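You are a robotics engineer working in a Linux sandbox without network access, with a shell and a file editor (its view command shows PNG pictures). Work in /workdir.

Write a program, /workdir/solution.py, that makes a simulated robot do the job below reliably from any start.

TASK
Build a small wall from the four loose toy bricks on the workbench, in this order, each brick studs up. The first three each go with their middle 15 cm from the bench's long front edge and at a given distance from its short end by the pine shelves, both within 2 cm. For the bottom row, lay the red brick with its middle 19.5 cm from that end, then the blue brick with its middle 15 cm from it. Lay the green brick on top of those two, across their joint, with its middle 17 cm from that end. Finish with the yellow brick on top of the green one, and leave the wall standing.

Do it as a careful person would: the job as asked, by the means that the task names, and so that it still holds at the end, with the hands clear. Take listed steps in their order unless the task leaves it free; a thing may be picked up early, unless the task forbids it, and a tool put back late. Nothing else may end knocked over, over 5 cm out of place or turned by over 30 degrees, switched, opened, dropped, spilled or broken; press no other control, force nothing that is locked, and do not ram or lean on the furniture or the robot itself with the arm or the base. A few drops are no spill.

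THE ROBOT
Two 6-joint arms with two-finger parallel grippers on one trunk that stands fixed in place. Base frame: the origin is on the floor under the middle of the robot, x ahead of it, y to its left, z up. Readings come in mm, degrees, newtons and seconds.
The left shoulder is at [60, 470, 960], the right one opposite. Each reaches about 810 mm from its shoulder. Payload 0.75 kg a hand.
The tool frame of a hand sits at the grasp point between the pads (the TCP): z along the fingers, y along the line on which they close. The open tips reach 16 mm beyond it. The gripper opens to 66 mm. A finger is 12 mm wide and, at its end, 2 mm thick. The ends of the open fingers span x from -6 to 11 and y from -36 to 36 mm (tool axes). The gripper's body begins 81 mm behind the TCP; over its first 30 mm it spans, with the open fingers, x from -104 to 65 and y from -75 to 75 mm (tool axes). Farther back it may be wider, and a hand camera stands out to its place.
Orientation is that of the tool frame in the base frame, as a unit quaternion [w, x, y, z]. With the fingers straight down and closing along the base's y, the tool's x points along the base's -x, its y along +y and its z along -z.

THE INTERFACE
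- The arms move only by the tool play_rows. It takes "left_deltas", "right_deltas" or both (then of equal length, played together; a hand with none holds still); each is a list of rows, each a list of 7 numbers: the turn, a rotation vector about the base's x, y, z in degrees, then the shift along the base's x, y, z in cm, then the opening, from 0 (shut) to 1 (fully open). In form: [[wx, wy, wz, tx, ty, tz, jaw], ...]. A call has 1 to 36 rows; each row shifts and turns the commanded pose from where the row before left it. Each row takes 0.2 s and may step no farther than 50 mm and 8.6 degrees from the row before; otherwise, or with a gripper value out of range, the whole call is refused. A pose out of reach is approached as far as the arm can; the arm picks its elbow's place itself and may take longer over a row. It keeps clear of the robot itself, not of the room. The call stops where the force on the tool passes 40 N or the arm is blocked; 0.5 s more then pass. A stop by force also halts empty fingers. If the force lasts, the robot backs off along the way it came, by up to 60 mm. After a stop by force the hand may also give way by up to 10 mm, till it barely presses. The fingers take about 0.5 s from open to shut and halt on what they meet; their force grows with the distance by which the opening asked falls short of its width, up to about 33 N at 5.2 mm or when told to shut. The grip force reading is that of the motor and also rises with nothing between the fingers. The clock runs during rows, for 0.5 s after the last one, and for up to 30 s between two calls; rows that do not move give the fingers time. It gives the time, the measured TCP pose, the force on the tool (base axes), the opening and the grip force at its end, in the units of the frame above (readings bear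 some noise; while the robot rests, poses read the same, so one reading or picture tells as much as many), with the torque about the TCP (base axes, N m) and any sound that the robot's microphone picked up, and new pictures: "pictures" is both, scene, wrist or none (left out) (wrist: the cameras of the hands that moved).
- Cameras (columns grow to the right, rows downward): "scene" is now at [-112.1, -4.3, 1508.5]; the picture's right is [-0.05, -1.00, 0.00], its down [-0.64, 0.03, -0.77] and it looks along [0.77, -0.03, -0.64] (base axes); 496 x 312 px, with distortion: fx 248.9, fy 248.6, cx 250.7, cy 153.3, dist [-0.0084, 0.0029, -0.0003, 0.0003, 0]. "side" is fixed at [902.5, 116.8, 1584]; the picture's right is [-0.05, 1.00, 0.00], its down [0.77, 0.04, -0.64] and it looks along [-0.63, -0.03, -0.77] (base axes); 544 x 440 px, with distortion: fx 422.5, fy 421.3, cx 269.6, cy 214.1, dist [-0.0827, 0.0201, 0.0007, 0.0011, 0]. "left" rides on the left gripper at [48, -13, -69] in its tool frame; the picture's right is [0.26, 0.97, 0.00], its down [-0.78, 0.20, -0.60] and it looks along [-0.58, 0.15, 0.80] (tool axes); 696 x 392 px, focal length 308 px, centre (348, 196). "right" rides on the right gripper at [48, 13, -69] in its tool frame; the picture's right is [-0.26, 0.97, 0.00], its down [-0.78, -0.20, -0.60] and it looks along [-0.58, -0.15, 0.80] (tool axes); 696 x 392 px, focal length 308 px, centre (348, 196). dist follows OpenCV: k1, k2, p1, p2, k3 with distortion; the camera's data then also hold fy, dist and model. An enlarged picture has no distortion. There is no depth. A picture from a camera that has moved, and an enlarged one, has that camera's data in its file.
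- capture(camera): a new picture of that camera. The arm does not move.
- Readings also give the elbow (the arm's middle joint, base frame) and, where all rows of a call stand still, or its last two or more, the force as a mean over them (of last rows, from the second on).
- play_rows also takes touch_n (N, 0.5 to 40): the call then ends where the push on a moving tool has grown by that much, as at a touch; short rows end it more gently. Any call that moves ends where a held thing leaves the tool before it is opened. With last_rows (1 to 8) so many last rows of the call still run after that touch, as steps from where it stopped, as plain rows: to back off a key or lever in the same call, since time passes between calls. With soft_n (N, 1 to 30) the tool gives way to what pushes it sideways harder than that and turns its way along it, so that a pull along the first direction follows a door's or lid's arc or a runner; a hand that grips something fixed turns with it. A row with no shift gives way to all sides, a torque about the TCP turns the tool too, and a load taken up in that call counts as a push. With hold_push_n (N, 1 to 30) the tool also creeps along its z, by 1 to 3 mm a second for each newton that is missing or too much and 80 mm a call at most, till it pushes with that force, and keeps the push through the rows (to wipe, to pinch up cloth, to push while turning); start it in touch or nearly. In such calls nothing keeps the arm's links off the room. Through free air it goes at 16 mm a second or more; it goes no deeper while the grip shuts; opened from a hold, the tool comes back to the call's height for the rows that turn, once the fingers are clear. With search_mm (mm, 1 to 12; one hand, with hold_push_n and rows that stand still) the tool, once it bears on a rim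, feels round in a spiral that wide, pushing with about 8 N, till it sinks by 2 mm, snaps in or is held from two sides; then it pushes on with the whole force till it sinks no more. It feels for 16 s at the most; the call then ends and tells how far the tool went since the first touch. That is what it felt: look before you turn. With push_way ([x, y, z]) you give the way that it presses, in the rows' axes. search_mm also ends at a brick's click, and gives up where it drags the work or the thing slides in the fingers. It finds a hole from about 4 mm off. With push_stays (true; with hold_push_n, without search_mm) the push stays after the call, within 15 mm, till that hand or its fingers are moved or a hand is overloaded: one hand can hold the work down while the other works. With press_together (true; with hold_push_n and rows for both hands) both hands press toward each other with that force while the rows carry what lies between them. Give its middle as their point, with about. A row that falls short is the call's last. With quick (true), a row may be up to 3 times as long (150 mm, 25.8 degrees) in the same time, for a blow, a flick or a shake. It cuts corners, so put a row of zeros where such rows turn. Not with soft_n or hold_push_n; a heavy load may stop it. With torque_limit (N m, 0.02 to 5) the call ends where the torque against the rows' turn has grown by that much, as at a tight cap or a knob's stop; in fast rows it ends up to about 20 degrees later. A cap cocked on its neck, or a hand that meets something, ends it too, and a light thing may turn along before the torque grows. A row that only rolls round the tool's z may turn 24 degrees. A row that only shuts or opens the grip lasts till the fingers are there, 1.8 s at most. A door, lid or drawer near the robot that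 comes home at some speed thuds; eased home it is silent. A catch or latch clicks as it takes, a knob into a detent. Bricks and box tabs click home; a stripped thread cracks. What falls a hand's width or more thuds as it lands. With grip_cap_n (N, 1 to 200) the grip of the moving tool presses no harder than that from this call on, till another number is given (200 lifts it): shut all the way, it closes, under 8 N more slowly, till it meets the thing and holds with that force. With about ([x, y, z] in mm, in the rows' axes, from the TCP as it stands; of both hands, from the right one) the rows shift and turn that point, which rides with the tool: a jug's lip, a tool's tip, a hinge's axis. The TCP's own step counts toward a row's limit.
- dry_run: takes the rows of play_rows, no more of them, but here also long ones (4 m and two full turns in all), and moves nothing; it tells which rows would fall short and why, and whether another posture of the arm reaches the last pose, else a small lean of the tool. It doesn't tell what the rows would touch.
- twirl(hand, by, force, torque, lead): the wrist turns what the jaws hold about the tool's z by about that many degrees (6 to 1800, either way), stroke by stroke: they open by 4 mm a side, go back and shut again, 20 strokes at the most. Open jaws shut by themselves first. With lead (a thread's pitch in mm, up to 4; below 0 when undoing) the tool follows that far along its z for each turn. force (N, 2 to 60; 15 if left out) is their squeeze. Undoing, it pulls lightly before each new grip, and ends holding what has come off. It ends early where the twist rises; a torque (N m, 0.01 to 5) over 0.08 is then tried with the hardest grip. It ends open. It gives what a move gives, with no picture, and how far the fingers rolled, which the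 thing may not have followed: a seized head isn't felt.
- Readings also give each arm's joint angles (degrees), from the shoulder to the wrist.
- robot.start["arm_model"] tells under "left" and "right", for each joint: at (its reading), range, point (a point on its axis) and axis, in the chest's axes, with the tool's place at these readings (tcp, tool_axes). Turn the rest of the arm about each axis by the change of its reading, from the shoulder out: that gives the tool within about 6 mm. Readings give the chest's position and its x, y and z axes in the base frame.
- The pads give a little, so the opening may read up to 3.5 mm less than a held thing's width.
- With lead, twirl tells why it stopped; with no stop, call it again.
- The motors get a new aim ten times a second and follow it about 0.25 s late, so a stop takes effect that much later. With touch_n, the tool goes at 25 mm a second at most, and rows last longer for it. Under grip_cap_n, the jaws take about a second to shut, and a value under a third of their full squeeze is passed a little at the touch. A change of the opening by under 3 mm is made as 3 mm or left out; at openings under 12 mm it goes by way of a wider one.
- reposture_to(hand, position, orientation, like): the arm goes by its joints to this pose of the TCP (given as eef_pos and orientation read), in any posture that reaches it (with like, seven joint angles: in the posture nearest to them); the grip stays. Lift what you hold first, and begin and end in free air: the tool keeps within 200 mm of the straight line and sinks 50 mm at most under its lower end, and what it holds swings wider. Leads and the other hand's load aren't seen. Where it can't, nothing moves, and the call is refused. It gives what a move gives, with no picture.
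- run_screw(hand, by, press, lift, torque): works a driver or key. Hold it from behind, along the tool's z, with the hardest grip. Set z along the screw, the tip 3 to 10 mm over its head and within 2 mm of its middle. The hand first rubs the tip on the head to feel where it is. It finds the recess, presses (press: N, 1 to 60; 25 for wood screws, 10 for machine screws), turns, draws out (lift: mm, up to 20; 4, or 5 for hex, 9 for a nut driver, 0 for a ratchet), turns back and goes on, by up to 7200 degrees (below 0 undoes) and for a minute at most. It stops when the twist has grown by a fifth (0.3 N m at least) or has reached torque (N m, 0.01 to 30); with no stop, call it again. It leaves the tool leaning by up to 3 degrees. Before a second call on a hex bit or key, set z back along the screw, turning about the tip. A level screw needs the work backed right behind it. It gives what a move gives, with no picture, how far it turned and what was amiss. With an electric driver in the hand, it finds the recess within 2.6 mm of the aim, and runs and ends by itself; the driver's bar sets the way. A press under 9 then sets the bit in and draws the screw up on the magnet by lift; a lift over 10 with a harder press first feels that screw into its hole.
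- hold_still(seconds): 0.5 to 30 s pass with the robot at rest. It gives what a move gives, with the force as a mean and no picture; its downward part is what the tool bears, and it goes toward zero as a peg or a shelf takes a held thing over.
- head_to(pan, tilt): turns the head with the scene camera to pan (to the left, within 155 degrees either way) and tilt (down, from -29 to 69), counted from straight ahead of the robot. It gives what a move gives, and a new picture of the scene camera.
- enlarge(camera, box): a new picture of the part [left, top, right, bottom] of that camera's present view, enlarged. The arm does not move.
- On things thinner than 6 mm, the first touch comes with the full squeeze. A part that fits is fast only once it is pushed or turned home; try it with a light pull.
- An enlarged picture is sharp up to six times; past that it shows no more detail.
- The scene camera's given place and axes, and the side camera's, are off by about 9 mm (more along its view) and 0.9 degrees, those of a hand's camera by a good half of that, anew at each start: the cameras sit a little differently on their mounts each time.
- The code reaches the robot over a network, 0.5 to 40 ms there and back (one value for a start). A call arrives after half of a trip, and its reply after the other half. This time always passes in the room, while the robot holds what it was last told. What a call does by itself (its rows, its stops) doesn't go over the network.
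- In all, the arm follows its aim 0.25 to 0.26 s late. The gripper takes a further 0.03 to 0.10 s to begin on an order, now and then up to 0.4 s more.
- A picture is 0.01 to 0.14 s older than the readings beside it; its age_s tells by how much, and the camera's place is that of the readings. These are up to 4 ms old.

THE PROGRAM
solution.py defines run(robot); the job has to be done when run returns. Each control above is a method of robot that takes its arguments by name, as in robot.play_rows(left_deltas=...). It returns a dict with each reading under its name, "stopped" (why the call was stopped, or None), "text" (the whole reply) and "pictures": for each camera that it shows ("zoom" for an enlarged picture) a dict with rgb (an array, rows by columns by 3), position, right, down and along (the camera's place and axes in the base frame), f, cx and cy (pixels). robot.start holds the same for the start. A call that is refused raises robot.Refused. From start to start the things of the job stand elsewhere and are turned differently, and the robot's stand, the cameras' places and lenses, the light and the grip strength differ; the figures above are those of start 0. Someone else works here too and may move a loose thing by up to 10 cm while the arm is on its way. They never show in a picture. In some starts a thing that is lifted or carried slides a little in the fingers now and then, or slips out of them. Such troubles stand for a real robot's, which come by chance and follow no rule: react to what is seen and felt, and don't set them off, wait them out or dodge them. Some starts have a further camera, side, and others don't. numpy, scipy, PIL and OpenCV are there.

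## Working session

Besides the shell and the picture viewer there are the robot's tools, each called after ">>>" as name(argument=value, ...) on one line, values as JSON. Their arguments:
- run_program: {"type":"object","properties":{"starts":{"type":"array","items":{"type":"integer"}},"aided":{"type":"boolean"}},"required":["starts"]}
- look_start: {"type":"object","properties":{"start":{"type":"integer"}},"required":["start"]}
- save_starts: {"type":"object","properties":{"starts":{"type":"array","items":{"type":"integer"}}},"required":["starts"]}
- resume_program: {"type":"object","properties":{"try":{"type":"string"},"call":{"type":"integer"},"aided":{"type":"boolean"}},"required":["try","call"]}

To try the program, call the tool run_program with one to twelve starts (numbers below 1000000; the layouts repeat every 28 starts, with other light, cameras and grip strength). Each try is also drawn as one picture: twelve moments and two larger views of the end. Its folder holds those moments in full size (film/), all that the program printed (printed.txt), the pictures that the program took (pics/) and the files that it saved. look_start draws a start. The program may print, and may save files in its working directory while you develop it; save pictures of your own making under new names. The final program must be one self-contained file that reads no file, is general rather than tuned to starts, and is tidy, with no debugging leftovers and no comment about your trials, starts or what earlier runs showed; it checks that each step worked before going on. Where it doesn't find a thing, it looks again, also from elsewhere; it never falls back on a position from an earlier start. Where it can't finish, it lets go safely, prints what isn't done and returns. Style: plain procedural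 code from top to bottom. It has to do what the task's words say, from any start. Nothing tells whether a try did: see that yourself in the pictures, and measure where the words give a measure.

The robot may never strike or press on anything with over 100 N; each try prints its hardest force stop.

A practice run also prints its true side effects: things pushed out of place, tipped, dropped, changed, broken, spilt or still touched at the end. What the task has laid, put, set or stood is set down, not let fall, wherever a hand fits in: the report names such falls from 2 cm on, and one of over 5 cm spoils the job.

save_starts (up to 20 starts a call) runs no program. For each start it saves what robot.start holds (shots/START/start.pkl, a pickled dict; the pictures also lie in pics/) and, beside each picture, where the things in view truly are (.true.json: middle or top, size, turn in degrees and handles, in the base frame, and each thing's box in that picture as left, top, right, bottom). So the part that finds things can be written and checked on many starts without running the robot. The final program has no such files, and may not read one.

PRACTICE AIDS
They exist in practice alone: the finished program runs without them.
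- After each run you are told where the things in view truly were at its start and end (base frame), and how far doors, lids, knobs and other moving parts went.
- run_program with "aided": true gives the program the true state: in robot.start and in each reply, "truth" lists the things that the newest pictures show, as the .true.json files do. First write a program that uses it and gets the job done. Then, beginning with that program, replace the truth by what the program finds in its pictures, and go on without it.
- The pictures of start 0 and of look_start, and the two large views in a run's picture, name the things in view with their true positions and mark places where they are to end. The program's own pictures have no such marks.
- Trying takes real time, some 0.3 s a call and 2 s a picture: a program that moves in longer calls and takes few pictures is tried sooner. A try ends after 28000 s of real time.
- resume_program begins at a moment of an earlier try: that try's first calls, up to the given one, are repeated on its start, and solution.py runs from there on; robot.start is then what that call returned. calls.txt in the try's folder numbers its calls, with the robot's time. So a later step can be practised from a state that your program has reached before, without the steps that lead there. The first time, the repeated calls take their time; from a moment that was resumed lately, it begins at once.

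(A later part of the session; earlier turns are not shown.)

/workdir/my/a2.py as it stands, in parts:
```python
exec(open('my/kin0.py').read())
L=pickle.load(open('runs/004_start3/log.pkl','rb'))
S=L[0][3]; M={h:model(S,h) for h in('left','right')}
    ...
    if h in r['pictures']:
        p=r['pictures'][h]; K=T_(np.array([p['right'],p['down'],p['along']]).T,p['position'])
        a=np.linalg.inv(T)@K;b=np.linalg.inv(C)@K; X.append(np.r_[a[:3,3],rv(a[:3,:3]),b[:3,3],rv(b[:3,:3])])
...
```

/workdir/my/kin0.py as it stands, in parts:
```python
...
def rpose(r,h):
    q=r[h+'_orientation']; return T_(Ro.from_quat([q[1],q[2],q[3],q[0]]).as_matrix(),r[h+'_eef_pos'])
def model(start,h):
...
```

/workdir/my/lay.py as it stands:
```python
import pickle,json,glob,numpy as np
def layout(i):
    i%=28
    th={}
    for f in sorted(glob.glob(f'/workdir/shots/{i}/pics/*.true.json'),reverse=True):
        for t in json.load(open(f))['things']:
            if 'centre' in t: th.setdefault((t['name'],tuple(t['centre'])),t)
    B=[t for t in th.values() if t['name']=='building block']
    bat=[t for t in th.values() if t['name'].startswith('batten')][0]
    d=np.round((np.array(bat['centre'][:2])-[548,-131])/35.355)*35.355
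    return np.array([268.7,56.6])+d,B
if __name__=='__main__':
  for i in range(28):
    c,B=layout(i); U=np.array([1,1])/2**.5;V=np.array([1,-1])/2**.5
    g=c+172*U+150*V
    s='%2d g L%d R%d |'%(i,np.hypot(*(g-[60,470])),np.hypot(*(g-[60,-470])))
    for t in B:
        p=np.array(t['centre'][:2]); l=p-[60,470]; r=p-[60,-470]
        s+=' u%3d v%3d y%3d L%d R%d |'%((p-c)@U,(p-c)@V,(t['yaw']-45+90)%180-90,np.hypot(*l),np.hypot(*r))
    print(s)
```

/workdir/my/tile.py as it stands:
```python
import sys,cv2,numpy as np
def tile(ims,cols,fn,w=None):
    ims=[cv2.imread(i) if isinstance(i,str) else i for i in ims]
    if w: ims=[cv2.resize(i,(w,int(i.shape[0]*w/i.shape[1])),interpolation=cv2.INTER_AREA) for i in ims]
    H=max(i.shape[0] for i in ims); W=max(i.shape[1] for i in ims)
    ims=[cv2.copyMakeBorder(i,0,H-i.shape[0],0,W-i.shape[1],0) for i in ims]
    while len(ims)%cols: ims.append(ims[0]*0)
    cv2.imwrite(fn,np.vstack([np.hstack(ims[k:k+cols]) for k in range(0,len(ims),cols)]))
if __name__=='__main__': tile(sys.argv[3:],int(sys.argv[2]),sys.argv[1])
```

>>> run_program(starts=[0,1,5,7,8,10], aided=true)

```text
start 0: the program ran to its end; ended at 64 s after 38 calls; force stops 0; side effects: none; picture: runs/006_start0/film.png
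truly, at the start (base frame, mm): building block middle [652.0, 140.0, 867.0], turned 139.0 degrees; building block middle [508.0, -1.0, 867.0], turned 44.0 degrees; building block middle [414.0, 66.0, 867.0], turned 137.0 degrees; building block middle [311.0, 88.0, 867.0], turned -16.0 degrees; wood screw middle [548.0, -131.0, 898.0], slid to 0.0 (shut 0.0, open 15.0); batten with a screw middle [548.0, -131.0, 877.0], turned -135.0 degrees; orange-banded battery pack middle [589.0, -23.0, 885.0], turned -135.0 degrees; cordless driver chuck middle [624.0, -175.0, 885.0], turned to 0.0 degrees (shut 0.0, open 360.0); cordless driver trigger middle [640.0, -100.0, 885.0], slid to -0.0 (shut 0.0, open 8.0); cordless driver middle [638.0, -94.0, 885.0], turned -135.0 degrees
truly, at the end (base frame, mm): building block middle [652.0, 140.0, 867.0], turned 139.0 degrees; bare front strip of the workbench top [1096.0, 714.0, 860.0], turned -135.0 degrees; building block middle [508.0, -1.0, 867.0], turned 44.0 degrees; building block middle [414.0, 66.0, 867.0], turned 137.0 degrees; building block middle [311.0, 88.0, 867.0], turned -16.0 degrees; wood screw middle [548.0, -131.0, 898.0], slid to 0.0 (shut 0.0, open 15.0); batten with a screw middle [548.0, -131.0, 877.0], turned -135.0 degrees; cordless driver chuck middle [624.0, -175.0, 885.0], turned to 0.0 degrees (shut 0.0, open 360.0); building block middle [611.0, -526.0, 1091.0], turned -145.0 degrees
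truly, parts that move: wood screw slides from 0 (shut) to 15 (open) mm: 0 at the start, 0 to 0 on the way, 0 at the end; cordless driver chuck turns from 0 (shut) to 360 (open) degrees: 0 at the start, 0 to 0 on the way, 0 at the end; cordless driver trigger slides from 0 (shut) to 8 (open) mm: -0 at the start, -0 to -0 on the way, -0 at the end; battery charger drain key slides from 0 (shut) to 3 (open) mm: -0 at the start, -0 to -0 on the way, -0 at the end; bench drawer marked drivers slides from 0 (shut) to 464 (open) mm: 0 at the start, 0 to 0 on the way, 0 at the end

start 1: the program ran to its end; ended at 55 s after 31 calls; force stops 0; side effects: none; picture: runs/006_start1/film.png
truly, at the start (base frame, mm): building block middle [485.0, 187.0, 867.0], turned 16.0 degrees; bare front strip of the workbench top [1131.0, 679.0, 860.0], turned -135.0 degrees; building block middle [386.0, 44.0, 867.0], turned 118.0 degrees; building block middle [531.0, 141.0, 867.0], turned -82.0 degrees; building block middle [481.0, 98.0, 867.0], turned 174.0 degrees; wood screw middle [583.0, -166.0, 898.0], slid to 0.0 (shut 0.0, open 15.0); batten with a screw middle [583.0, -166.0, 877.0], turned -135.0 degrees; orange-banded battery pack middle [624.0, -58.0, 885.0], turned -135.0 degrees; cordless driver chuck middle [659.0, -211.0, 885.0], turned to 0.0 degrees (shut 0.0, open 360.0); cordless driver trigger middle [675.0, -135.0, 885.0], slid to -0.0 (shut 0.0, open 8.0); cordless driver middle [674.0, -129.0, 885.0], turned -135.0 degrees
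truly, at the end (base frame, mm): building block middle [485.0, 187.0, 867.0], turned 16.0 degrees; bare front strip of the workbench top [1131.0, 679.0, 860.0], turned -135.0 degrees; building block middle [386.0, 44.0, 867.0], turned 118.0 degrees; building block middle [531.0, 141.0, 867.0], turned -82.0 degrees; building block middle [481.0, 98.0, 867.0], turned 174.0 degrees; wood screw middle [583.0, -166.0, 898.0], slid to 0.0 (shut 0.0, open 15.0); batten with a screw middle [583.0, -166.0, 877.0], turned -135.0 degrees
truly, parts that move: wood screw slides from 0 (shut) to 15 (open) mm: 0 at the start, 0 to 0 on the way, 0 at the end; cordless driver chuck turns from 0 (shut) to 360 (open) degrees: 0 at the start, 0 to 0 on the way, 0 at the end; cordless driver trigger slides from 0 (shut) to 8 (open) mm: -0 at the start, -0 to -0 on the way, -0 at the end; battery charger drain key slides from 0 (shut) to 3 (open) mm: -0 at the start, -0 to -0 on the way, -0 at the end; bench drawer marked drivers slides from 0 (shut) to 464 (open) mm: 0 at the start, 0 to 0 on the way, 0 at the end

start 5: the program ran to its end; ended at 56 s after 31 calls; force stops 0; side effects: none; picture: runs/006_start5/film.png
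truly, at the start (base frame, mm): building block middle [539.0, 133.0, 867.0], turned 115.0 degrees; building block middle [547.0, -42.0, 867.0], turned 54.0 degrees; building block middle [647.0, 173.0, 867.0], turned -140.0 degrees; building block middle [440.0, 76.0, 867.0], turned 85.0 degrees; wood screw middle [583.0, -166.0, 898.0], slid to 0.0 (shut 0.0, open 15.0); batten with a screw middle [583.0, -166.0, 877.0], turned -135.0 degrees; orange-banded battery pack middle [624.0, -58.0, 885.0], turned -135.0 degrees; cordless driver trigger middle [675.0, -135.0, 885.0], slid to -0.0 (shut 0.0, open 8.0); cordless driver chuck middle [659.0, -211.0, 885.0], turned to 0.0 degrees (shut 0.0, open 360.0)
truly, at the end (base frame, mm): building block middle [539.0, 133.0, 867.0], turned 115.0 degrees; bare front strip of the workbench top [1131.0, 679.0, 860.0], turned -135.0 degrees; building block middle [547.0, -42.0, 867.0], turned 54.0 degrees; building block middle [647.0, 173.0, 867.0], turned -140.0 degrees; building block middle [440.0, 76.0, 867.0], turned 85.0 degrees; wood screw middle [583.0, -166.0, 898.0], slid to 0.0 (shut 0.0, open 15.0); batten with a screw middle [583.0, -166.0, 877.0], turned -135.0 degrees
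truly, parts that move: wood screw slides from 0 (shut) to 15 (open) mm: 0 at the start, 0 to 0 on the way, 0 at the end; cordless driver trigger slides from 0 (shut) to 8 (open) mm: -0 at the start, -0 to -0 on the way, -0 at the end; cordless driver chuck turns from 0 (shut) to 360 (open) degrees: 0 at the start, 0 to 0 on the way, 0 at the end; battery charger drain key slides from 0 (shut) to 3 (open) mm: -0 at the start, -0 to -0 on the way, -0 at the end; bench drawer marked drivers slides from 0 (shut) to 464 (open) mm: 0 at the start, 0 to 0 on the way, 0 at the end

start 7: the program crashed; ended at 55 s after 35 calls; force stops 0; side effects: none; picture: runs/006_start7/film.png
truly, at the start (base frame, mm): building block middle [506.0, 260.0, 867.0], turned 39.0 degrees; building block middle [419.0, 39.0, 867.0], turned 45.0 degrees; building block middle [437.0, 205.0, 867.0], turned 109.0 degrees; building block middle [343.0, 118.0, 867.0], turned -54.0 degrees; wood screw middle [583.0, -95.0, 898.0], slid to 0.0 (shut 0.0, open 15.0); batten with a screw middle [583.0, -95.0, 877.0], turned -135.0 degrees; orange-banded battery pack middle [624.0, 12.0, 885.0], turned -135.0 degrees; cordless driver trigger middle [675.0, -64.0, 885.0], slid to -0.0 (shut 0.0, open 8.0); cordless driver chuck middle [659.0, -140.0, 885.0], turned to 0.0 degrees (shut 0.0, open 360.0); cordless driver middle [674.0, -58.0, 885.0], turned -135.0 degrees; white-banded battery pack middle [725.0, -216.0, 880.0], turned -135.0 degrees
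truly, at the end (base frame, mm): building block middle [506.0, 260.0, 867.0], turned 39.0 degrees; bare front strip of the workbench top [1131.0, 750.0, 860.0], turned -135.0 degrees; building block middle [419.0, 39.0, 867.0], turned 45.0 degrees; building block middle [437.0, 205.0, 867.0], turned 109.0 degrees; building block middle [343.0, 118.0, 867.0], turned -54.0 degrees; orange-banded battery pack middle [624.0, 12.0, 885.0], turned -135.0 degrees; wood screw middle [583.0, -95.0, 898.0], slid to 0.0 (shut 0.0, open 15.0); batten with a screw middle [583.0, -95.0, 877.0], turned -135.0 degrees; cordless driver trigger middle [675.0, -64.0, 885.0], slid to -0.0 (shut 0.0, open 8.0); cordless driver middle [674.0, -58.0, 885.0], turned -135.0 degrees; cordless driver chuck middle [659.0, -140.0, 885.0], turned to 0.0 degrees (shut 0.0, open 360.0); bench drawer marked drivers middle [689.0, 89.0, 704.0], slid to 0.0 (shut 0.0, open 464.0)
truly, parts that move: wood screw slides from 0 (shut) to 15 (open) mm: 0 at the start, 0 to 0 on the way, 0 at the end; cordless driver trigger slides from 0 (shut) to 8 (open) mm: -0 at the start, -0 to -0 on the way, -0 at the end; cordless driver chuck turns from 0 (shut) to 360 (open) degrees: 0 at the start, 0 to 0 on the way, 0 at the end; battery charger drain key slides from 0 (shut) to 3 (open) mm: -0 at the start, -0 to -0 on the way, -0 at the end; bench drawer marked drivers slides from 0 (shut) to 464 (open) mm: 0 at the start, 0 to 0 on the way, 0 at the end
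1. -1. 72.  6.] F [ 4. -3.  6.] 
up l 23.9 dq [-0.1  1.8  1.1  0.1 -0.2  0. ] q [50. 38. 53. -1. 82.  6.] F [-7.  6. -7.] 
high l 26.6 dq [ 0.3  2.3  0.  -0.2  0.1  0.1] q [ 33.  18.  86.   6.  71. -40.] F [ 16. -12.   1.] 
low l 28.2 dq [-0.   0.2 -0.  -0.3  0.2  0. ] q [ 32.  19.  92.   7.  61. -42.] F [ 2. -2.  6.] 
up l 29.3 dq [ 0.1  2.2  0.9  0.1 -0.3 -0.3] q [ 32.  18.  86.   7.  71. -41.] F [-0. -0. -9.] 
high l 31.6 dq [-0.2  2.2  0.   0.1  0.4 -0.2] q [51. 15. 90.  1. 68. -3.] F [ 12. -14.   1.] 
low l 33.1 dq [-0.2  0.2 -0.1  0.1  0.4 -0. ] q [51. 16. 96.  1. 58. -3.] F [ 2. -1.  6.] 
up l 34.2 dq [-0.1  2.3  0.9  0.1 -0.2 -0.2] q [51. 15. 91.  1. 67. -3.] F [ -0.   0. -10.] 
park l 38.2 dq [ 0.5  1.5 -0.4 -0.1  0.   0. ] q [ 24. -24. 111.  -1.  84.   3.] F [10. -6.  5.] 
cal r 43.1 dq [-0.1  0.8 -0.   0.3  0.7 -0.3] q [56. 40. 47. -4. 71. 11.] F [-11. -17.  -4.] 
cal r 44.7 dq [-0.   0.9 -0.2  0.2  0.7 -0.3] q [56. 40. 46. -5. 71. 11.] F [-16. -24.  -8.] 
cal r 46.2 dq [-0.   0.9 -0.2  0.1  0.7 -0.4] q [56. 40. 46. -5. 71. 11.] F [-13. -20.  -6.] 
high r 47.5 dq [-0.2  3.1 -0.6  0.3  0.6 -0.1] q [56. 39. 56. -7. 58. 14.] F [16. 24.  2.] 
low r 49.0 dq [-0.1  0.9 -0.3  0.3  0.5 -0.1] q [57. 39. 64. -8. 48. 15.] F [6. 7. 5.] 
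up r 50.2 dq [-0.1  2.8  1.  -0.  -0.2  0.2] q [57. 39. 58. -7. 57. 14.] F [-1. -1. -9.] 
high r 52.3 dq [-0.1  0.7  0.7  0.4 -0.  -0.3] q [ 71.  42.  52. -26.  56.  43.] F [ -7. -24.  -4.] 
low r 53.8 dq [-0.1  0.5 -0.4  0.4  0.5 -0.5] q [ 71.  44.  58. -30.  48.  49.] F [2. 6. 6.] 
up r 55.1 dq [-0.   2.7  1.3 -0.  -0.2  0.2] q [ 71.  44.  53. -26.  55.  44.] F [-1. -2. -9.] 
Traceback (most recent call last):
  File "solution.py", line 75, in run
    go(h,tool(c+[0,0,110],az,t),1,'high',hold=2,pictures='wrist')
    ~~^^^^^^^^^^^^^^^^^^^^^^^^^^^^^^^^^^^^^^^^^^^^^^^^^^^^^^^^^^^
  File "solution.py", line 54, in go
    note(tag,h,q,robot.play_rows(**{h+'_deltas':np.array(rows).tolist()},**kw))
                 ~~~~~~~~~~~~~~~^^^^^^^^^^^^^^^^^^^^^^^^^^^^^^^^^^^^^^^^^^^^^^
Refused: the rows must be a list of 1 to 36 entries

start 8: the program ran to its end; ended at 43 s after 26 calls; force stops 0; side effects: none; picture: runs/006_start8/film.png
truly, at the start (base frame, mm): building block middle [670.0, 139.0, 867.0], turned -58.0 degrees; bare front strip of the workbench top [1096.0, 714.0, 860.0], turned -135.0 degrees; building block middle [462.0, -71.0, 867.0], turned -94.0 degrees; building block middle [415.0, 136.0, 867.0], turned 130.0 degrees; building block middle [455.0, 153.0, 867.0], turned 151.0 degrees; wood screw middle [548.0, -131.0, 898.0], slid to 0.0 (shut 0.0, open 15.0); batten with a screw middle [548.0, -131.0, 877.0], turned -135.0 degrees; orange-banded battery pack middle [589.0, -23.0, 885.0], turned -135.0 degrees; cordless driver chuck middle [624.0, -175.0, 885.0], turned to 0.0 degrees (shut 0.0, open 360.0); cordless driver trigger middle [640.0, -100.0, 885.0], slid to -0.0 (shut 0.0, open 8.0); cordless driver middle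 [638.0, -94.0, 885.0], turned -135.0 degrees
truly, at the end (base frame, mm): building block middle [670.0, 139.0, 867.0], turned -58.0 degrees; bare front strip of the workbench top [1096.0, 714.0, 860.0], turned -135.0 degrees; building block middle [462.0, -71.0, 867.0], turned -94.0 degrees; building block middle [415.0, 136.0, 867.0], turned 130.0 degrees; building block middle [455.0, 153.0, 867.0], turned 151.0 degrees; wood screw middle [548.0, -131.0, 898.0], slid to 0.0 (shut 0.0, open 15.0); batten with a screw middle [548.0, -131.0, 877.0], turned -135.0 degrees; cordless driver chuck middle [624.0, -175.0, 885.0], turned to 0.0 degrees (shut 0.0, open 360.0); building block middle [538.0, -603.0, 1091.0], turned -125.0 degrees; building block middle [611.0, -526.0, 1091.0], turned -145.0 degrees
truly, parts that move: wood screw slides from 0 (shut) to 15 (open) mm: 0 at the start, 0 to 0 on the way, 0 at the end; cordless driver chuck turns from 0 (shut) to 360 (open) degrees: 0 at the start, 0 to 0 on the way, 0 at the end; cordless driver trigger slides from 0 (shut) to 8 (open) mm: -0 at the start, -0 to -0 on the way, -0 at the end; battery charger drain key slides from 0 (shut) to 3 (open) mm: -0 at the start, -0 to -0 on the way, -0 at the end; bench drawer marked drivers slides from 0 (shut) to 464 (open) mm: 0 at the start, 0 to 0 on the way, 0 at the end

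start 10: the program ran to its end; ended at 50 s after 28 calls; force stops 0; side effects: none; picture: runs/006_start10/film.png
truly, at the start (base frame, mm): building block middle [537.0, -22.0, 867.0], turned 178.0 degrees; bare front strip of the workbench top [1167.0, 643.0, 860.0], turned -135.0 degrees; building block middle [590.0, -64.0, 867.0], turned -75.0 degrees; building block middle [481.0, 112.0, 867.0], turned -37.0 degrees; building block middle [511.0, 48.0, 867.0], turned -42.0 degrees; wood screw middle [619.0, -202.0, 898.0], slid to 0.0 (shut 0.0, open 15.0); batten with a screw middle [619.0, -202.0, 877.0], turned -135.0 degrees; orange-banded battery pack middle [659.0, -94.0, 885.0], turned -135.0 degrees; cordless driver trigger middle [711.0, -170.0, 885.0], slid to -0.0 (shut 0.0, open 8.0); cordless driver chuck middle [695.0, -246.0, 885.0], turned to 0.0 degrees (shut 0.0, open 360.0); cordless driver middle [709.0, -164.0, 885.0], turned -135.0 degrees
truly, at the end (base frame, mm): building block middle [537.0, -22.0, 867.0], turned 178.0 degrees; bare front strip of the workbench top [1167.0, 643.0, 860.0], turned -135.0 degrees; building block middle [590.0, -64.0, 867.0], turned -75.0 degrees; building block middle [481.0, 112.0, 867.0], turned -37.0 degrees; building block middle [511.0, 48.0, 867.0], turned -42.0 degrees; wood screw middle [619.0, -202.0, 898.0], slid to 0.0 (shut 0.0, open 15.0); batten with a screw middle [619.0, -202.0, 877.0], turned -135.0 degrees
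truly, parts that move: wood screw slides from 0 (shut) to 15 (open) mm: 0 at the start, 0 to 0 on the way, 0 at the end; cordless driver trigger slides from 0 (shut) to 8 (open) mm: -0 at the start, -0 to -0 on the way, -0 at the end; cordless driver chuck turns from 0 (shut) to 360 (open) degrees: 0 at the start, 0 to 0 on the way, 0 at the end; battery charger drain key slides from 0 (shut) to 3 (open) mm: -0 at the start, -0 to -0 on the way, -0 at the end; bench drawer marked drivers slides from 0 (shut) to 464 (open) mm: 0 at the start, 0 to 0 on the way, 0 at the end
```

```bash
cd /workdir; cat > my/a3.py <<'E'
exec(open('my/kin0.py').read())
for s in (0,1,5,8,10):
    L=pickle.load(open(f'runs/006_start{s}/log.pkl','rb'))
    for H in ('left','right'):
        D=[(q,np.array(r[h+'_joint angles'])[J]) for tag,h,q,r in L if q is not None and h==H]
        out=''
        for j in range(6):
            for sg in (1,-1):
                v=[(b[1]-b[0])[j] for a,b in zip(D[:-1],D[1:-1]) if (b[1]-a[1])[j]*sg>0.35]
                out+=' %5.2f~%.1f'%(np.mean(v),np.std(v)) if v else '     -    '
            out+='|'
        print(s,H[0],out)
E
python3 my/a3.py; P=runs/006_start10/pics; ls $P | grep png | tr '\n' ' '; python3 - <<'E'
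import sys; sys.path.insert(0,'/workdir/my')
from tile import tile
import pickle
ims=[]
for s in (1,5,10):
    L=pickle.load(open(f'/workdir/runs/006_start{s}/log.pkl','rb'))
    ims+=[r['pictures']['zoom']['rgb'][:,:,::-1] for t,h,q,r in L if t=='bench']+[r['pictures'][h]['rgb'][:,:,::-1] for t,h,q,r in L if t=='low'][1:4:2]
tile(ims,3,'/workdir/my/t1.png',496)
E
```

```text
0 l  -0.15~0.1  0.10~0.0|  0.49~0.1  2.49~0.2|  0.15~0.3  0.75~0.4| -0.03~0.1  0.11~0.2| -0.33~0.3  0.24~0.3| -0.19~0.2  0.11~0.1|
0 r  -0.15~0.0  0.07~0.0|  0.27~0.2  2.70~0.0| -0.40~0.2  0.86~0.4| -0.05~0.1  0.07~0.0|  0.02~0.3  0.16~0.3| -0.14~0.0  0.07~0.1|
1 l  -0.11~0.1  0.09~0.0|  0.35~0.1  0.90~0.4|  0.05~0.1  0.75~0.2| -0.01~0.1  0.25~0.2| -0.18~0.1  0.33~0.1| -0.25~0.1  0.22~0.1|
1 r  -0.01~0.0     -    |  0.58~0.0  2.82~0.0|  0.14~0.0  0.50~0.0| -0.19~0.0  0.08~0.0|  0.09~0.0  0.15~0.2| -0.05~0.0  0.31~0.0|
5 l   0.00~0.1  0.24~0.0|  0.32~0.2  2.82~0.0| -0.32~0.2  0.90~0.2| -0.32~0.1  0.00~0.1| -0.07~0.1  0.45~0.1| -0.18~0.2  0.21~0.1|
5 r  -0.10~0.0 -0.14~0.0|  0.50~0.1     -    | -0.04~0.2  0.74~0.3| -0.20~0.1  0.10~0.1| -0.26~0.1  0.25~0.2| -0.34~0.2 -0.05~0.1|
8 l  -0.25~0.0  0.14~0.0|  0.21~0.1  2.63~0.1| -0.13~0.3  1.03~0.2| -0.01~0.0  0.03~0.0| -0.35~0.2  0.30~0.3| -0.02~0.1  0.02~0.0|
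8 r  -0.21~0.0  0.22~0.0|  0.36~0.5     -    |  0.03~0.0  1.17~0.6| -0.25~0.0  0.29~0.0| -0.60~0.2 -0.18~0.2| -0.31~0.1  0.36~0.0|
10 l  -0.16~0.1     -    |  0.35~0.1     -    | -0.09~0.1  0.75~0.2|  0.10~0.0  0.02~0.2| -0.25~0.1  0.61~0.2| -0.12~0.0  0.08~0.2|
10 r  -0.14~0.0  0.05~0.0|  0.37~0.2     -    |  0.20~0.3  0.71~0.1| -0.17~0.1  0.15~0.2|  0.02~0.0  0.39~0.2|  0.00~0.3  0.33~0.2|
000_left.png 000_right.png 000_scene.png 000_side.png 003_scene.png 004_zoom.png 005_zoom.png 006_zoom.png 007_zoom.png 008_zoom.png 009_left.png 010_left.png 012_left.png 013_left.png 014_left.png 017_left.png 018_left.png 022_right.png 023_right.png 025_right.png 026_right.png 027_right.png 030_right.png 031_right.png 
```

View /workdir/my/t1.png

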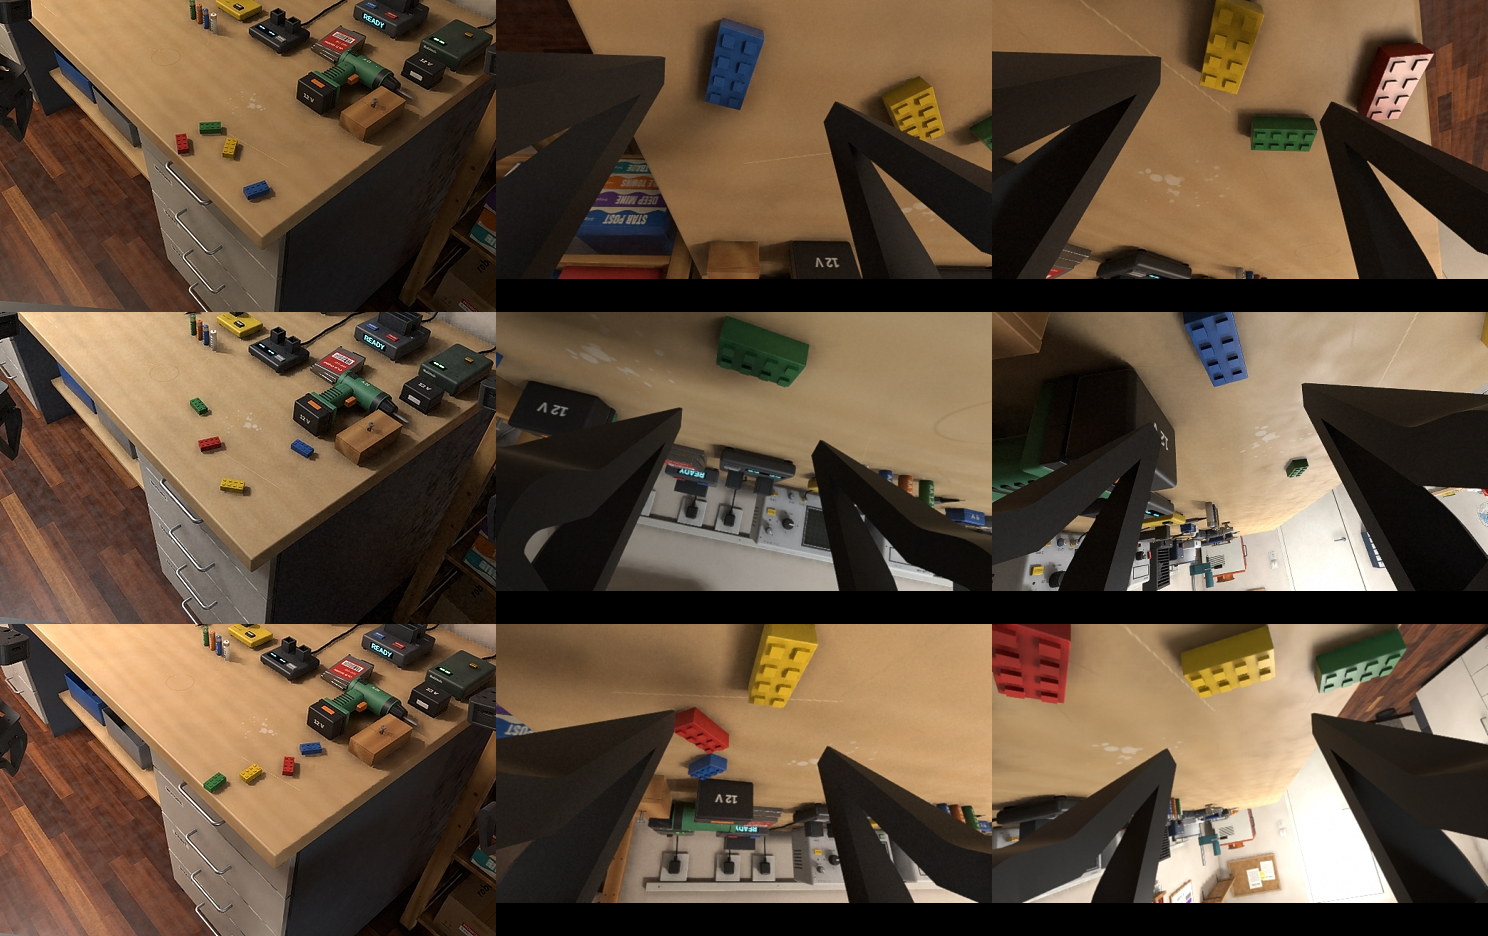

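```bash
cd /workdir; mkdir -p my/parts; cat > my/parts/10_geom.py <<'E'

# ---------------------------------------------------------------- geometry
# Poses are 4 x 4 matrices, lengths are in mm and angles in degrees.

def rotation(vector):
    return cv2.Rodrigues(np.radians(np.asarray(vector, float)))[0]


def rotation_vector(matrix):
    return Rotation.from_matrix(matrix[:3, :3]).as_rotvec(degrees=True)


def pose(place=(0, 0, 0), turn=None):
    result = np.eye(4)
    result[:3, 3] = place
    if turn is not None:
        result[:3, :3] = turn
    return result


def flat_pose(x, y, z, yaw):
    return pose((x, y, z), rotation((0, 0, yaw)))


def yaw_of(matrix):
    return np.degrees(np.arctan2(matrix[1, 0], matrix[0, 0]))


def lean_of(matrix):
    return np.degrees(np.arccos(np.clip(matrix[2, 2], -1, 1)))


def wrap(angle, period=360):
    return (angle + period / 2) % period - period / 2


def apply(matrix, points):
    return np.asarray(points, float) @ matrix[:3, :3].T + matrix[:3, 3]


def shifted(matrix, shift):
    return pose(shift) @ matrix


def nudged(matrix, change):
    """The pose after a shift and a turn (six numbers) in its own axes."""
    return matrix @ pose(change[:3], rotation(change[3:]))


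def difference(start, end):
    """The six numbers with which nudged() takes start to end."""
    step = inv(start) @ end
    return np.r_[step[:3, 3], rotation_vector(step)]


def ramp(value, low, high):
    return np.clip((value - low) / (high - low), 0, 1)


def box(low, high):
    return np.array(list(itertools.product(*zip(low, high))), float)


def solid(pieces):
    """Faces and edges of a body made of convex pieces whose 8 corners are ordered as in box()."""
    faces = [(0, 1, 3, 2), (4, 5, 7, 6), (0, 1, 5, 4), (2, 3, 7, 6), (0, 2, 6, 4), (1, 3, 7, 5)]
    corners = np.array(pieces, float)
    quads = corners[:, faces]
    normals = np.cross(quads[:, :, 2] - quads[:, :, 0], quads[:, :, 3] - quads[:, :, 1])
    normals /= norm(normals, axis=2, keepdims=True)
    normals *= np.sign(np.sum(normals * (quads.mean(2) - corners.mean(1, keepdims=True)), 2, keepdims=True))
    ends, sides = [], []
    for a, b in itertools.combinations(range(6), 2):
        shared = sorted(set(faces[a]) & set(faces[b]))
        if shared:
            ends.extend(corners[:, shared])
            sides.extend(normals[:, [a, b]])
    return dict(corners=corners, normals=normals, offsets=np.sum(normals * quads.mean(2), 2),
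                ends=np.array(ends), sides=np.array(sides))


def brick_solid():
    studs = [box((x - STUD / 2, y - STUD / 2, BODY), (x + STUD / 2, y + STUD / 2, HEIGHT))
             for x in PITCH * np.array([-1.5, -0.5, 0.5, 1.5]) for y in PITCH * np.array([-0.5, 0.5])]
    return solid([box((-LENGTH / 2, -WIDTH / 2, 0), (LENGTH / 2, WIDTH / 2, BODY))] + studs)


def is_hidden(points, eye, body):
    """Which points the body hides from the eye, all in the body's frame."""
    height = np.einsum("pfk,nk->npf", body["normals"], points) - body["offsets"] + 0.05
    slope = np.einsum("pfk,nk->npf", body["normals"], eye - points)
    crossing = -height / np.where(np.abs(slope) < 1e-9, 1e-9, slope)
    enters = np.where(slope < 0, crossing, 0).max(2).clip(0)
    leaves = np.where(slope < 0, 1, crossing).min(2).clip(max=1)
    return (enters < leaves).any(1)

E
cat > my/parts/20_vision.py <<'E'

# ---------------------------------------------------------------- pictures

def camera_pose(picture):
    axes = np.array([picture["right"], picture["down"], picture["along"]], float).T
    return pose(picture["position"], Rotation.from_matrix(axes).as_matrix())


def make_view(picture):
    """A picture with its lens and, for each pixel, how much it looks like each brick and like wood."""
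    rgb = cv2.GaussianBlur(np.asarray(picture["rgb"], np.float32), (0, 0), 0.7)
    hue, saturation, value = cv2.split(cv2.cvtColor(rgb / 255, cv2.COLOR_RGB2HSV))
    hue = np.where(hue > 300, hue - 360, hue)
    woody = (hue > 20) & (hue < 45) & (saturation > 0.15) & (saturation < 0.68) & (value > 0.3) & (value < 0.98)
    wood = float(np.median(hue[woody])) if woody.sum() > 500 else 32.0
    vivid = ramp(saturation * value, 0.03, 0.07) * ramp(saturation + 0.3 * value, 0.28, 0.38)
    bands = dict(red=(-35, -25, wood - 23, wood - 16), yellow=(wood + 3, wood + 7, 62, 70),
                 green=(60, 80, 170, 185), blue=(180, 195, 255, 275), wood=(wood - 9, wood - 6, wood + 5, wood + 8))
    like = {name: (vivid * ramp(hue, a, b) * ramp(hue, d, c)).astype(np.float32)
            for name, (a, b, c, d) in bands.items()}
    return dict(rgb=rgb, like=like, value=value, f=float(picture["f"]), size=rgb.shape[1::-1],
                centre=np.array([picture["cx"], picture["cy"]], float) - 0.5)


def project(view, points):
    return view["f"] * points[..., :2] / np.maximum(points[..., 2:], 1) + view["centre"]


def rays(view, pixels):
    flat = (np.asarray(pixels, float) - view["centre"]) / view["f"]
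    return np.concatenate([flat, np.ones_like(flat[..., :1])], -1)


def in_picture(view, pixels, margin=0):
    return np.all((pixels >= margin) & (pixels <= np.array(view["size"]) - 1 - margin), -1)


def sample(image, pixels):
    grid = pixels.reshape(len(pixels), -1, 2).astype(np.float32)
    values = cv2.remap(image, grid, None, cv2.INTER_LINEAR, borderMode=cv2.BORDER_REPLICATE)
    return values.reshape(pixels.shape[:-1] + image.shape[2:])


def silhouette(view, body, where):
    """The pixels that a body covers; where is its pose in the camera's frame."""
    mask = np.zeros(view["size"][::-1], np.uint8)
    for piece in apply(where, body["corners"]):
        if piece[:, 2].min() > 5:
            hull = cv2.convexHull(np.round(16 * project(view, piece)).astype(np.int32))
            cv2.fillConvexPoly(mask, hull, 1, shift=4)
    return mask


def edge_points(view, body, where, others=()):
    """Points on the body's visible edges, their normals in the picture, and which are on its outline."""
    eye = inv(where)[:3, 3]
    facing = np.einsum("esk,ek->es", body["sides"], eye - body["ends"][:, 0]) > 0
    points, normals = [np.zeros((0, 3))], [np.zeros((0, 2))]
    for start, end in body["ends"][facing.any(1)]:
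        a, b = project(view, apply(where, [start, end]))
        length = norm(b - a)
        if length > 4:
            count = int(min(length / 4, 2 + norm(end - start) / 1.5))
            points.append(start + np.outer((np.arange(count) + 1) / (count + 1), end - start))
            normals.append(np.tile([(a[1] - b[1]) / length, (b[0] - a[0]) / length], (count, 1)))
    points, normals = np.vstack(points), np.vstack(normals)
    seen = apply(where, points)
    keep = in_picture(view, project(view, seen), 3) & (seen[:, 2] > 10) & ~is_hidden(points, eye, body)
    for other, place in others:
        back = inv(place)
        keep &= ~is_hidden(apply(back, seen), back[:3, 3], other)
    points, normals, seen = points[keep], normals[keep], seen[keep]
    aside = 1.5 * np.c_[normals, np.zeros(len(normals))] * seen[:, 2:] / view["f"]
    before, after = (is_hidden(apply(inv(where), 3 * (seen + way * aside)), eye, body) for way in (-1, 1))
    return points, np.where((after & ~before)[:, None], -normals, normals), before != after


def find_edges(view, like, pixels, normals, outline, reach):
    """How far along each normal the body's edge lies in the picture, and how clear it is (0 to 1)."""
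    steps = np.arange(-int(reach) - 5, int(reach) + 6)
    along = normals[:, ::-1] * (1, -1)
    grid = (pixels[:, None, None] + steps[:, None, None] * normals[:, None, None]
            + np.array([-1.5, 0, 1.5])[:, None] * along[:, None, None])
    colours, likeness = sample(view["rgb"], grid).mean(2), sample(like, grid).mean(2)
    change = colours[:, 5:-3] - colours[:, 3:-5]
    strength = norm(change - 0.5 * change.mean(2, keepdims=True), axis=2)
    count = strength.shape[1]
    inside = sum(likeness[:, k:k + count] for k in (0, 1, 2)) / 3
    outside = sum(likeness[:, k:k + count] for k in (6, 7, 8)) / 3
    fitting = np.where(outline[:, None], np.maximum(inside - outside, 0.1 * inside), np.minimum(inside, outside))
    peaks = (strength[:, 1:-1] >= strength[:, :-2]) & (strength[:, 1:-1] > strength[:, 2:])
    clear = (fitting * strength / (strength + 6))[:, 1:-1] * peaks
    best = np.argmax(clear * (1 - 0.4 * (steps[5:-5] / (reach + 1)) ** 2), 1)
    rows = np.arange(len(best))
    left, top, right = (strength[rows, best + k] for k in range(3))
    between = np.clip(0.5 * (right - left) / np.maximum(2 * top - left - right, 1e-6), -0.5, 0.5)
    return steps[5:-5][best] + between, clear[rows, best]


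def pose_slopes(view, where, points, normals):
    """How each edge point moves along its normal, in pixels, as the body is nudged."""
    seen = apply(where, points)
    pull = np.c_[normals, -np.sum(normals * seen[:, :2], 1) / seen[:, 2]] * view["f"] / seen[:, 2:]
    pull = pull @ where[:3, :3]
    return np.c_[pull, np.radians(np.cross(points, pull))]


def fit_brick(view, colour, guess, doubt, others=(), reaches=(4, 3, 2, 1.5, 1, 0.7, 0.5, 0.5)):
    """Fits the brick's edges to the picture, starting from a guess with six standard deviations.

    Gives its pose in the camera's frame, the information that the picture holds about that pose
    and the share of its outline that was found, or None."""
    where, prior = guess, np.diag(1 / np.square(np.asarray(doubt, float)))
    for reach in reaches:
        points, normals, outline = edge_points(view, BRICK, where, others)
        if outline.sum() < 10:
            return None
        if reach > 1:
            points, normals, outline = points[outline], normals[outline], outline[outline]
        span = max(2.0, reach * view["f"] / where[2, 3])
        pixels = project(view, apply(where, points))
        gaps, clear = find_edges(view, view["like"][colour], pixels, normals, outline, span)
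        slopes, step = pose_slopes(view, where, points, normals), np.zeros(6)
        for _ in range(4):
            misses = gaps - slopes @ step
            weights = clear / (1 + (misses / (0.3 * span)) ** 2) * min(1, 60 / len(gaps)) / (0.3 * span) ** 2
            information = slopes.T @ (weights[:, None] * slopes)
            step = solve(information + prior, slopes.T @ (weights * gaps) + prior @ difference(where, guess))
        where = nudged(where, step)
    found = (clear > 0.2) & (np.abs(misses) < max(1.2, 0.6 * span))
    return dict(pose=where, information=information, share=found[outline].mean(), count=found[outline].sum())

E
cat > my/head.py <<'E'
import itertools,pickle,cv2,sys,time
import numpy as np
from numpy.linalg import inv, norm, solve
from scipy.optimize import least_squares
from scipy.spatial.transform import Rotation
sys.path.insert(0,'/workdir/my')
from lay import layout
from tile import tile
np.set_printoptions(precision=2,suppress=True,linewidth=200)
LENGTH,WIDTH,HEIGHT,BODY,STUD,PITCH=40.,20.,14.,12.,5.,10.
COLOURS=('red','blue','green','yellow')
for f in ('10_geom','20_vision'): exec(open(f'/workdir/my/parts/{f}.py').read())
BRICK=brick_solid()
def draw(im,view,body,where,others=(),k=1,col=(255,255,255)):
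    p,n,o=edge_points(view,body,where,others)
    for x,oo in zip(project(view,apply(where,p)),o): cv2.circle(im,tuple(int(round(a)) for a in ((x+.5)*k-.5)),1,col if oo else (255,0,255),-1)
def truth(s):
    c,B=layout(s); return {k:flat_pose(*b['centre'][:2],860,b['yaw']) for k,b in zip(COLOURS,B)}
E
cat > my/b1.py <<'E'
exec(open('my/head.py').read())
fits=[];ims=[]
for s in (0,1,5,8,10):
    L=pickle.load(open(f'runs/006_start{s}/log.pkl','rb')); TB=truth(s)
    for tag,h,q,r in L:
        if tag not in('low',): continue
        p=r['pictures'][h]; v=make_view(p); K=camera_pose(p); im=p['rgb'][:,:,::-1].copy()
        for c in COLOURS:
            g=inv(K)@TB[c]
            if g[2,3]<20 or g[2,3]>140: continue
            u=project(v,apply(g,[0,0,7]))
            n,lab,st,cen=cv2.connectedComponentsWithStats((v['like'][c]>.5).astype(np.uint8))
            A=(v['f']/g[2,3])**2*700
            ok=[i for i in range(1,n) if st[i,4]>0.5*A and norm(cen[i]-u)<110 and st[i,1]>0]
            if not ok: continue
            i=min(ok,key=lambda i:norm(cen[i]-u))
            g=shifted(g,(rays(v,cen[i])-rays(v,u))*apply(g,[0,0,7])[2])
            t=time.time();f=fit_brick(v,c,g,[15,15,15,4,4,4]);t=time.time()-t
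            if f is None: continue
            draw(im,v,BRICK,f['pose']); cv2.putText(im,'%.2f'%f['share'],tuple(cen[i].astype(int)+[40,30]),0,.6,(255,255,255),2)
            if f['share']>0.8: fits.append((v,c,f['pose']))
        ims.append(im)
print(len(fits),t)
tile(ims[1::4][:6],2,'my/t1.png')
def score():
    global BRICK
    BRICK=brick_solid(); out=[]
    for v,c,g in fits:
        f=fit_brick(v,c,g,[15,15,15,4,4,4],reaches=(0.7,0.7,0.5)); p,n,o=edge_points(v,BRICK,f['pose'])
        gap,cl=find_edges(v,v['like'][c],project(v,apply(f['pose'],p)),n,o,3)
        out.append(np.sum(cl*np.minimum(np.abs(gap),1.5))/cl.sum())
    return np.mean(out)
for it in range(2):
  for name,d in (('STUD',.2),('BODY',.2),('PITCH',.1),('WIDTH',.2),('HEIGHT',.2)):
    v0=globals()[name]; sc=[]
    for k in range(-2,3): globals()[name]=v0+k*d; sc.append(score())
    globals()[name]=v0+(np.argmin(sc)-2)*d; print(name,globals()[name],np.array(sc)*100)
E
time python3 my/b1.py
```

```text
19 0.03933000564575195
STUD 5.0 [43.57 38.39 34.99 36.05 41.71]
BODY 11.8 [34.86 33.28 34.99 40.41 47.79]
PITCH 10.1 [41.49 36.93 33.28 33.07 35.86]
WIDTH 20.0 [36.02 33.56 33.07 34.35 37.85]
HEIGHT 14.0 [37.06 33.08 33.07 36.8  41.86]
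STUD 5.0 [41.89 36.47 33.07 34.32 40.51]
BODY 11.8 [39.91 35.01 33.07 34.19 38.36]
PITCH 10.1 [36.93 33.28 33.07 35.86 40.35]
WIDTH 20.0 [36.02 33.56 33.07 34.35 37.85]
HEIGHT 14.0 [37.06 33.08 33.07 36.8  41.86]
real	0m20.798s
user	0m20.693s
sys	0m0.272s
```

View /workdir/my/t1.png

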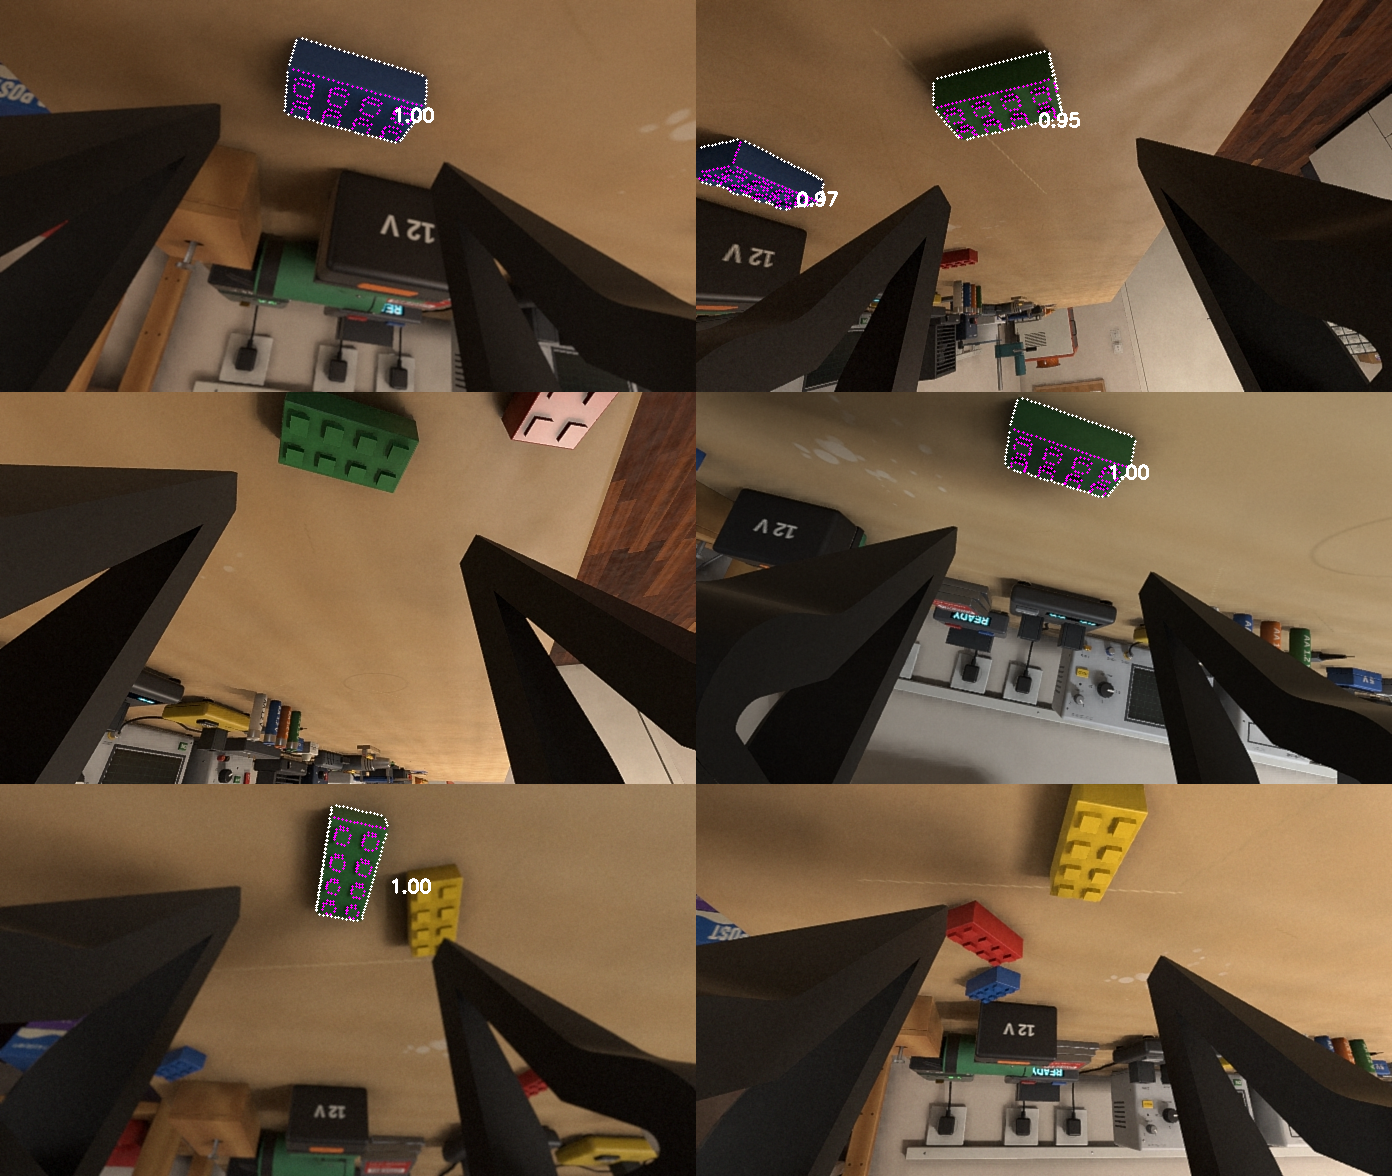

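```bash
cd /workdir; sed -i 's/=40.,20.,14.,12.,5.,10./=40.,20.,14.,11.9,5.,10./' my/head.py; cat > my/f1.py <<'E'
exec(open('my/head.py').read())
def rpose(r,h):
    q=r[h+'_orientation']; return pose(r[h+'_eef_pos'],Rotation.from_quat([q[1],q[2],q[3],q[0]]).as_matrix())
ZB=-14.
def fingers(P,w):
    xa,xb,Xa,Xb,d0,t0,D,T=P
    return [np.array([[(x[k]),s*(w/2+y[k]),z] for x in((Xa,xa),(Xb,xb)) for y in((D,d0),(T,t0)) for k,z in enumerate((ZB,16))]) for s in(1,-1)]
G=[]
for fn,tags in [('runs/003_start0/log.pkl',None),('runs/004_start3/log.pkl',('view',))]+[(f'runs/006_start{s}/log.pkl',('cal','low','high')) for s in (0,1,5,8,10)]:
    L=pickle.load(open(fn,'rb'))
    for H in('left','right'):
        V=[]
        for e in L:
            r=e[-1]
            if (tags is None or e[0] in tags) and H in r['pictures'] and H+'_eef_pos' in r:
                p=r['pictures'][H]; v=make_view(p); v['dark']=ramp(v['value'],0.33,0.2).astype(np.float32); v['like']=None
                V.append((v,r[H+'_gripper_width'])); X=inv(camera_pose(p))@rpose(r,H)
        if V and not(tags is None and H=='right'): G.append(dict(V=V[:10],X0=X,x=np.zeros(6),name=fn[5:16]+H))
P=np.array([-1,4,-11,13,0,2,0,11.])
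def meas(g,P,span):
    out=[]
    for v,w in g['V']:
        X=nudged(g['X0'],g['x']); F=fingers(P,w)
        for i,f in enumerate(F):
            p,n,o=edge_points(v,solid([f]),X,[(solid([F[1-i]]),X)]); k=o&(p[:,2]>ZB+3); p,n=p[k],n[k]
            if not len(p): continue
            px=project(v,apply(X,p)); gap,cl=find_edges(v,v['dark'],px,n,np.ones(len(p),bool),span)
            s=(p[:,2]-ZB)/(16-ZB); lo=f[0]*(1-s[:,None])+f[1]*s[:,None]; hi=f[6]*(1-s[:,None])+f[7]*s[:,None]
            a=(p[:,0]-lo[:,0])/(hi[:,0]-lo[:,0]); b=(p[:,1]-lo[:,1])/(hi[:,1]-lo[:,1])
            W=np.array([(a if ia else 1-a)*(b if ib else 1-b)*(s if ic else 1-s) for ia in(0,1) for ib in(0,1) for ic in(0,1)]).T
            out.append((v,w,i,W,px+n*gap[:,None],n,cl*(cl>0.35)))
    return out
def res(g,x,P,m):
    X=nudged(g['X0'],x)
    return np.concatenate([np.sum((project(v,apply(X,W@fingers(P,w)[i]))-t)*n,1)*cl for v,w,i,W,t,n,cl in m])
for span in (45,40,30,20):
    for g in G:
        m=meas(g,P,span); g['x']=least_squares(lambda x:np.r_[res(g,x,P,m)/(.3*span)*.3,x/[3,3,3,.1,.1,.1]],g['x'],loss='soft_l1',f_scale=.5).x
for span in (20,15,10,6,4,3,2):
    ms=[meas(g,P,span) for g in G]
    def fun(z):
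        r=np.concatenate([res(g,z[8+6*i:14+6*i],z[:8],ms[i]) for i,g in enumerate(G)])/(.3*span)
        return np.r_[np.sign(r)*np.sqrt(np.log1p(r*r))*.3,(z[8:].reshape(-1,6)/[3,3,3,.3,.3,.3]).ravel()]
    z=least_squares(fun,np.r_[P,np.concatenate([g['x'] for g in G])],max_nfev=5).x
    P=z[:8]
    for i,g in enumerate(G): g['x']=z[8+6*i:14+6*i]
    print(span,P)
ims=[]
for g,m in zip(G,ms):
    r=res(g,g['x'],P,m); print(g['name'],g['x'],np.std(r[r!=0]).round(2),(r!=0).mean().round(2))
    v,w=g['V'][1]; im=v['rgb'][:,:,::-1].astype(np.uint8).copy(); draw(im,v,solid(fingers(P,w)),nudged(g['X0'],g['x'])); ims.append(im)
tile([ims[k] for k in (0,2,5,8)],2,'my/t1.png')
E
time python3 my/f1.py
```

```text
20 [-0.7   8.72 -9.73 15.27  0.24  0.81  1.54 13.22]
15 [ -1.27   8.91 -10.55  14.85   0.25   0.82   2.34  14.32]
10 [ -1.21   9.   -11.09  14.78   0.17   0.91   2.64  14.72]
6 [ -1.1    9.06 -11.42  14.8    0.08   1.07   2.78  14.92]
4 [ -1.03   9.   -11.51  14.84   0.03   1.34   2.82  14.92]
3 [ -1.01   8.96 -11.59  14.86   0.01   1.51   2.85  14.92]
2 [ -1.     8.95 -11.61  14.86   0.     1.57   2.86  14.93]
003_start0/left [ 2.23 -5.28 -4.69 -0.22 -0.07  0.59] 0.44 0.91
004_start3/left [ 4.02 -1.77 -5.21  0.04 -0.18 -0.33] 0.16 0.89
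004_start3/right [-7.15  0.07 -2.87  0.19  0.05 -0.04] 0.25 0.88
006_start0/left [ 2.19 -5.28 -3.84 -0.17 -0.08  0.56] 0.23 0.8
006_start0/right [-8.96 -3.91  0.8   0.12  0.15 -0.12] 0.13 0.85
006_start1/left [11.22 -0.08 -6.29 -0.06 -0.08  0.09] 0.21 0.94
006_start1/right [ 4.07 -5.16 -4.98  0.18  0.02  0.17] 0.26 0.93
006_start5/left [-7.04  5.48  3.13  0.   -0.19 -0.17] 0.17 0.89
006_start5/right [ 3.05 -4.32  0.87  0.19 -0.05 -0.11] 0.15 0.85
006_start8/left [ 0.29 -1.82  5.33  0.02  0.34  0.18] 0.22 0.89
006_start8/right [ 2.54 -1.67 -8.4   0.28 -0.03 -0.2 ] 0.22 0.9
006_start10left [-0.26  3.99 -2.94  0.19 -0.04 -0.27] 0.15 0.88
006_start10right [-6.03 -1.03  1.24  0.14  0.19 -0.28] 0.19 0.88
real	0m31.094s
user	0m36.876s
sys	0m1.103s
```

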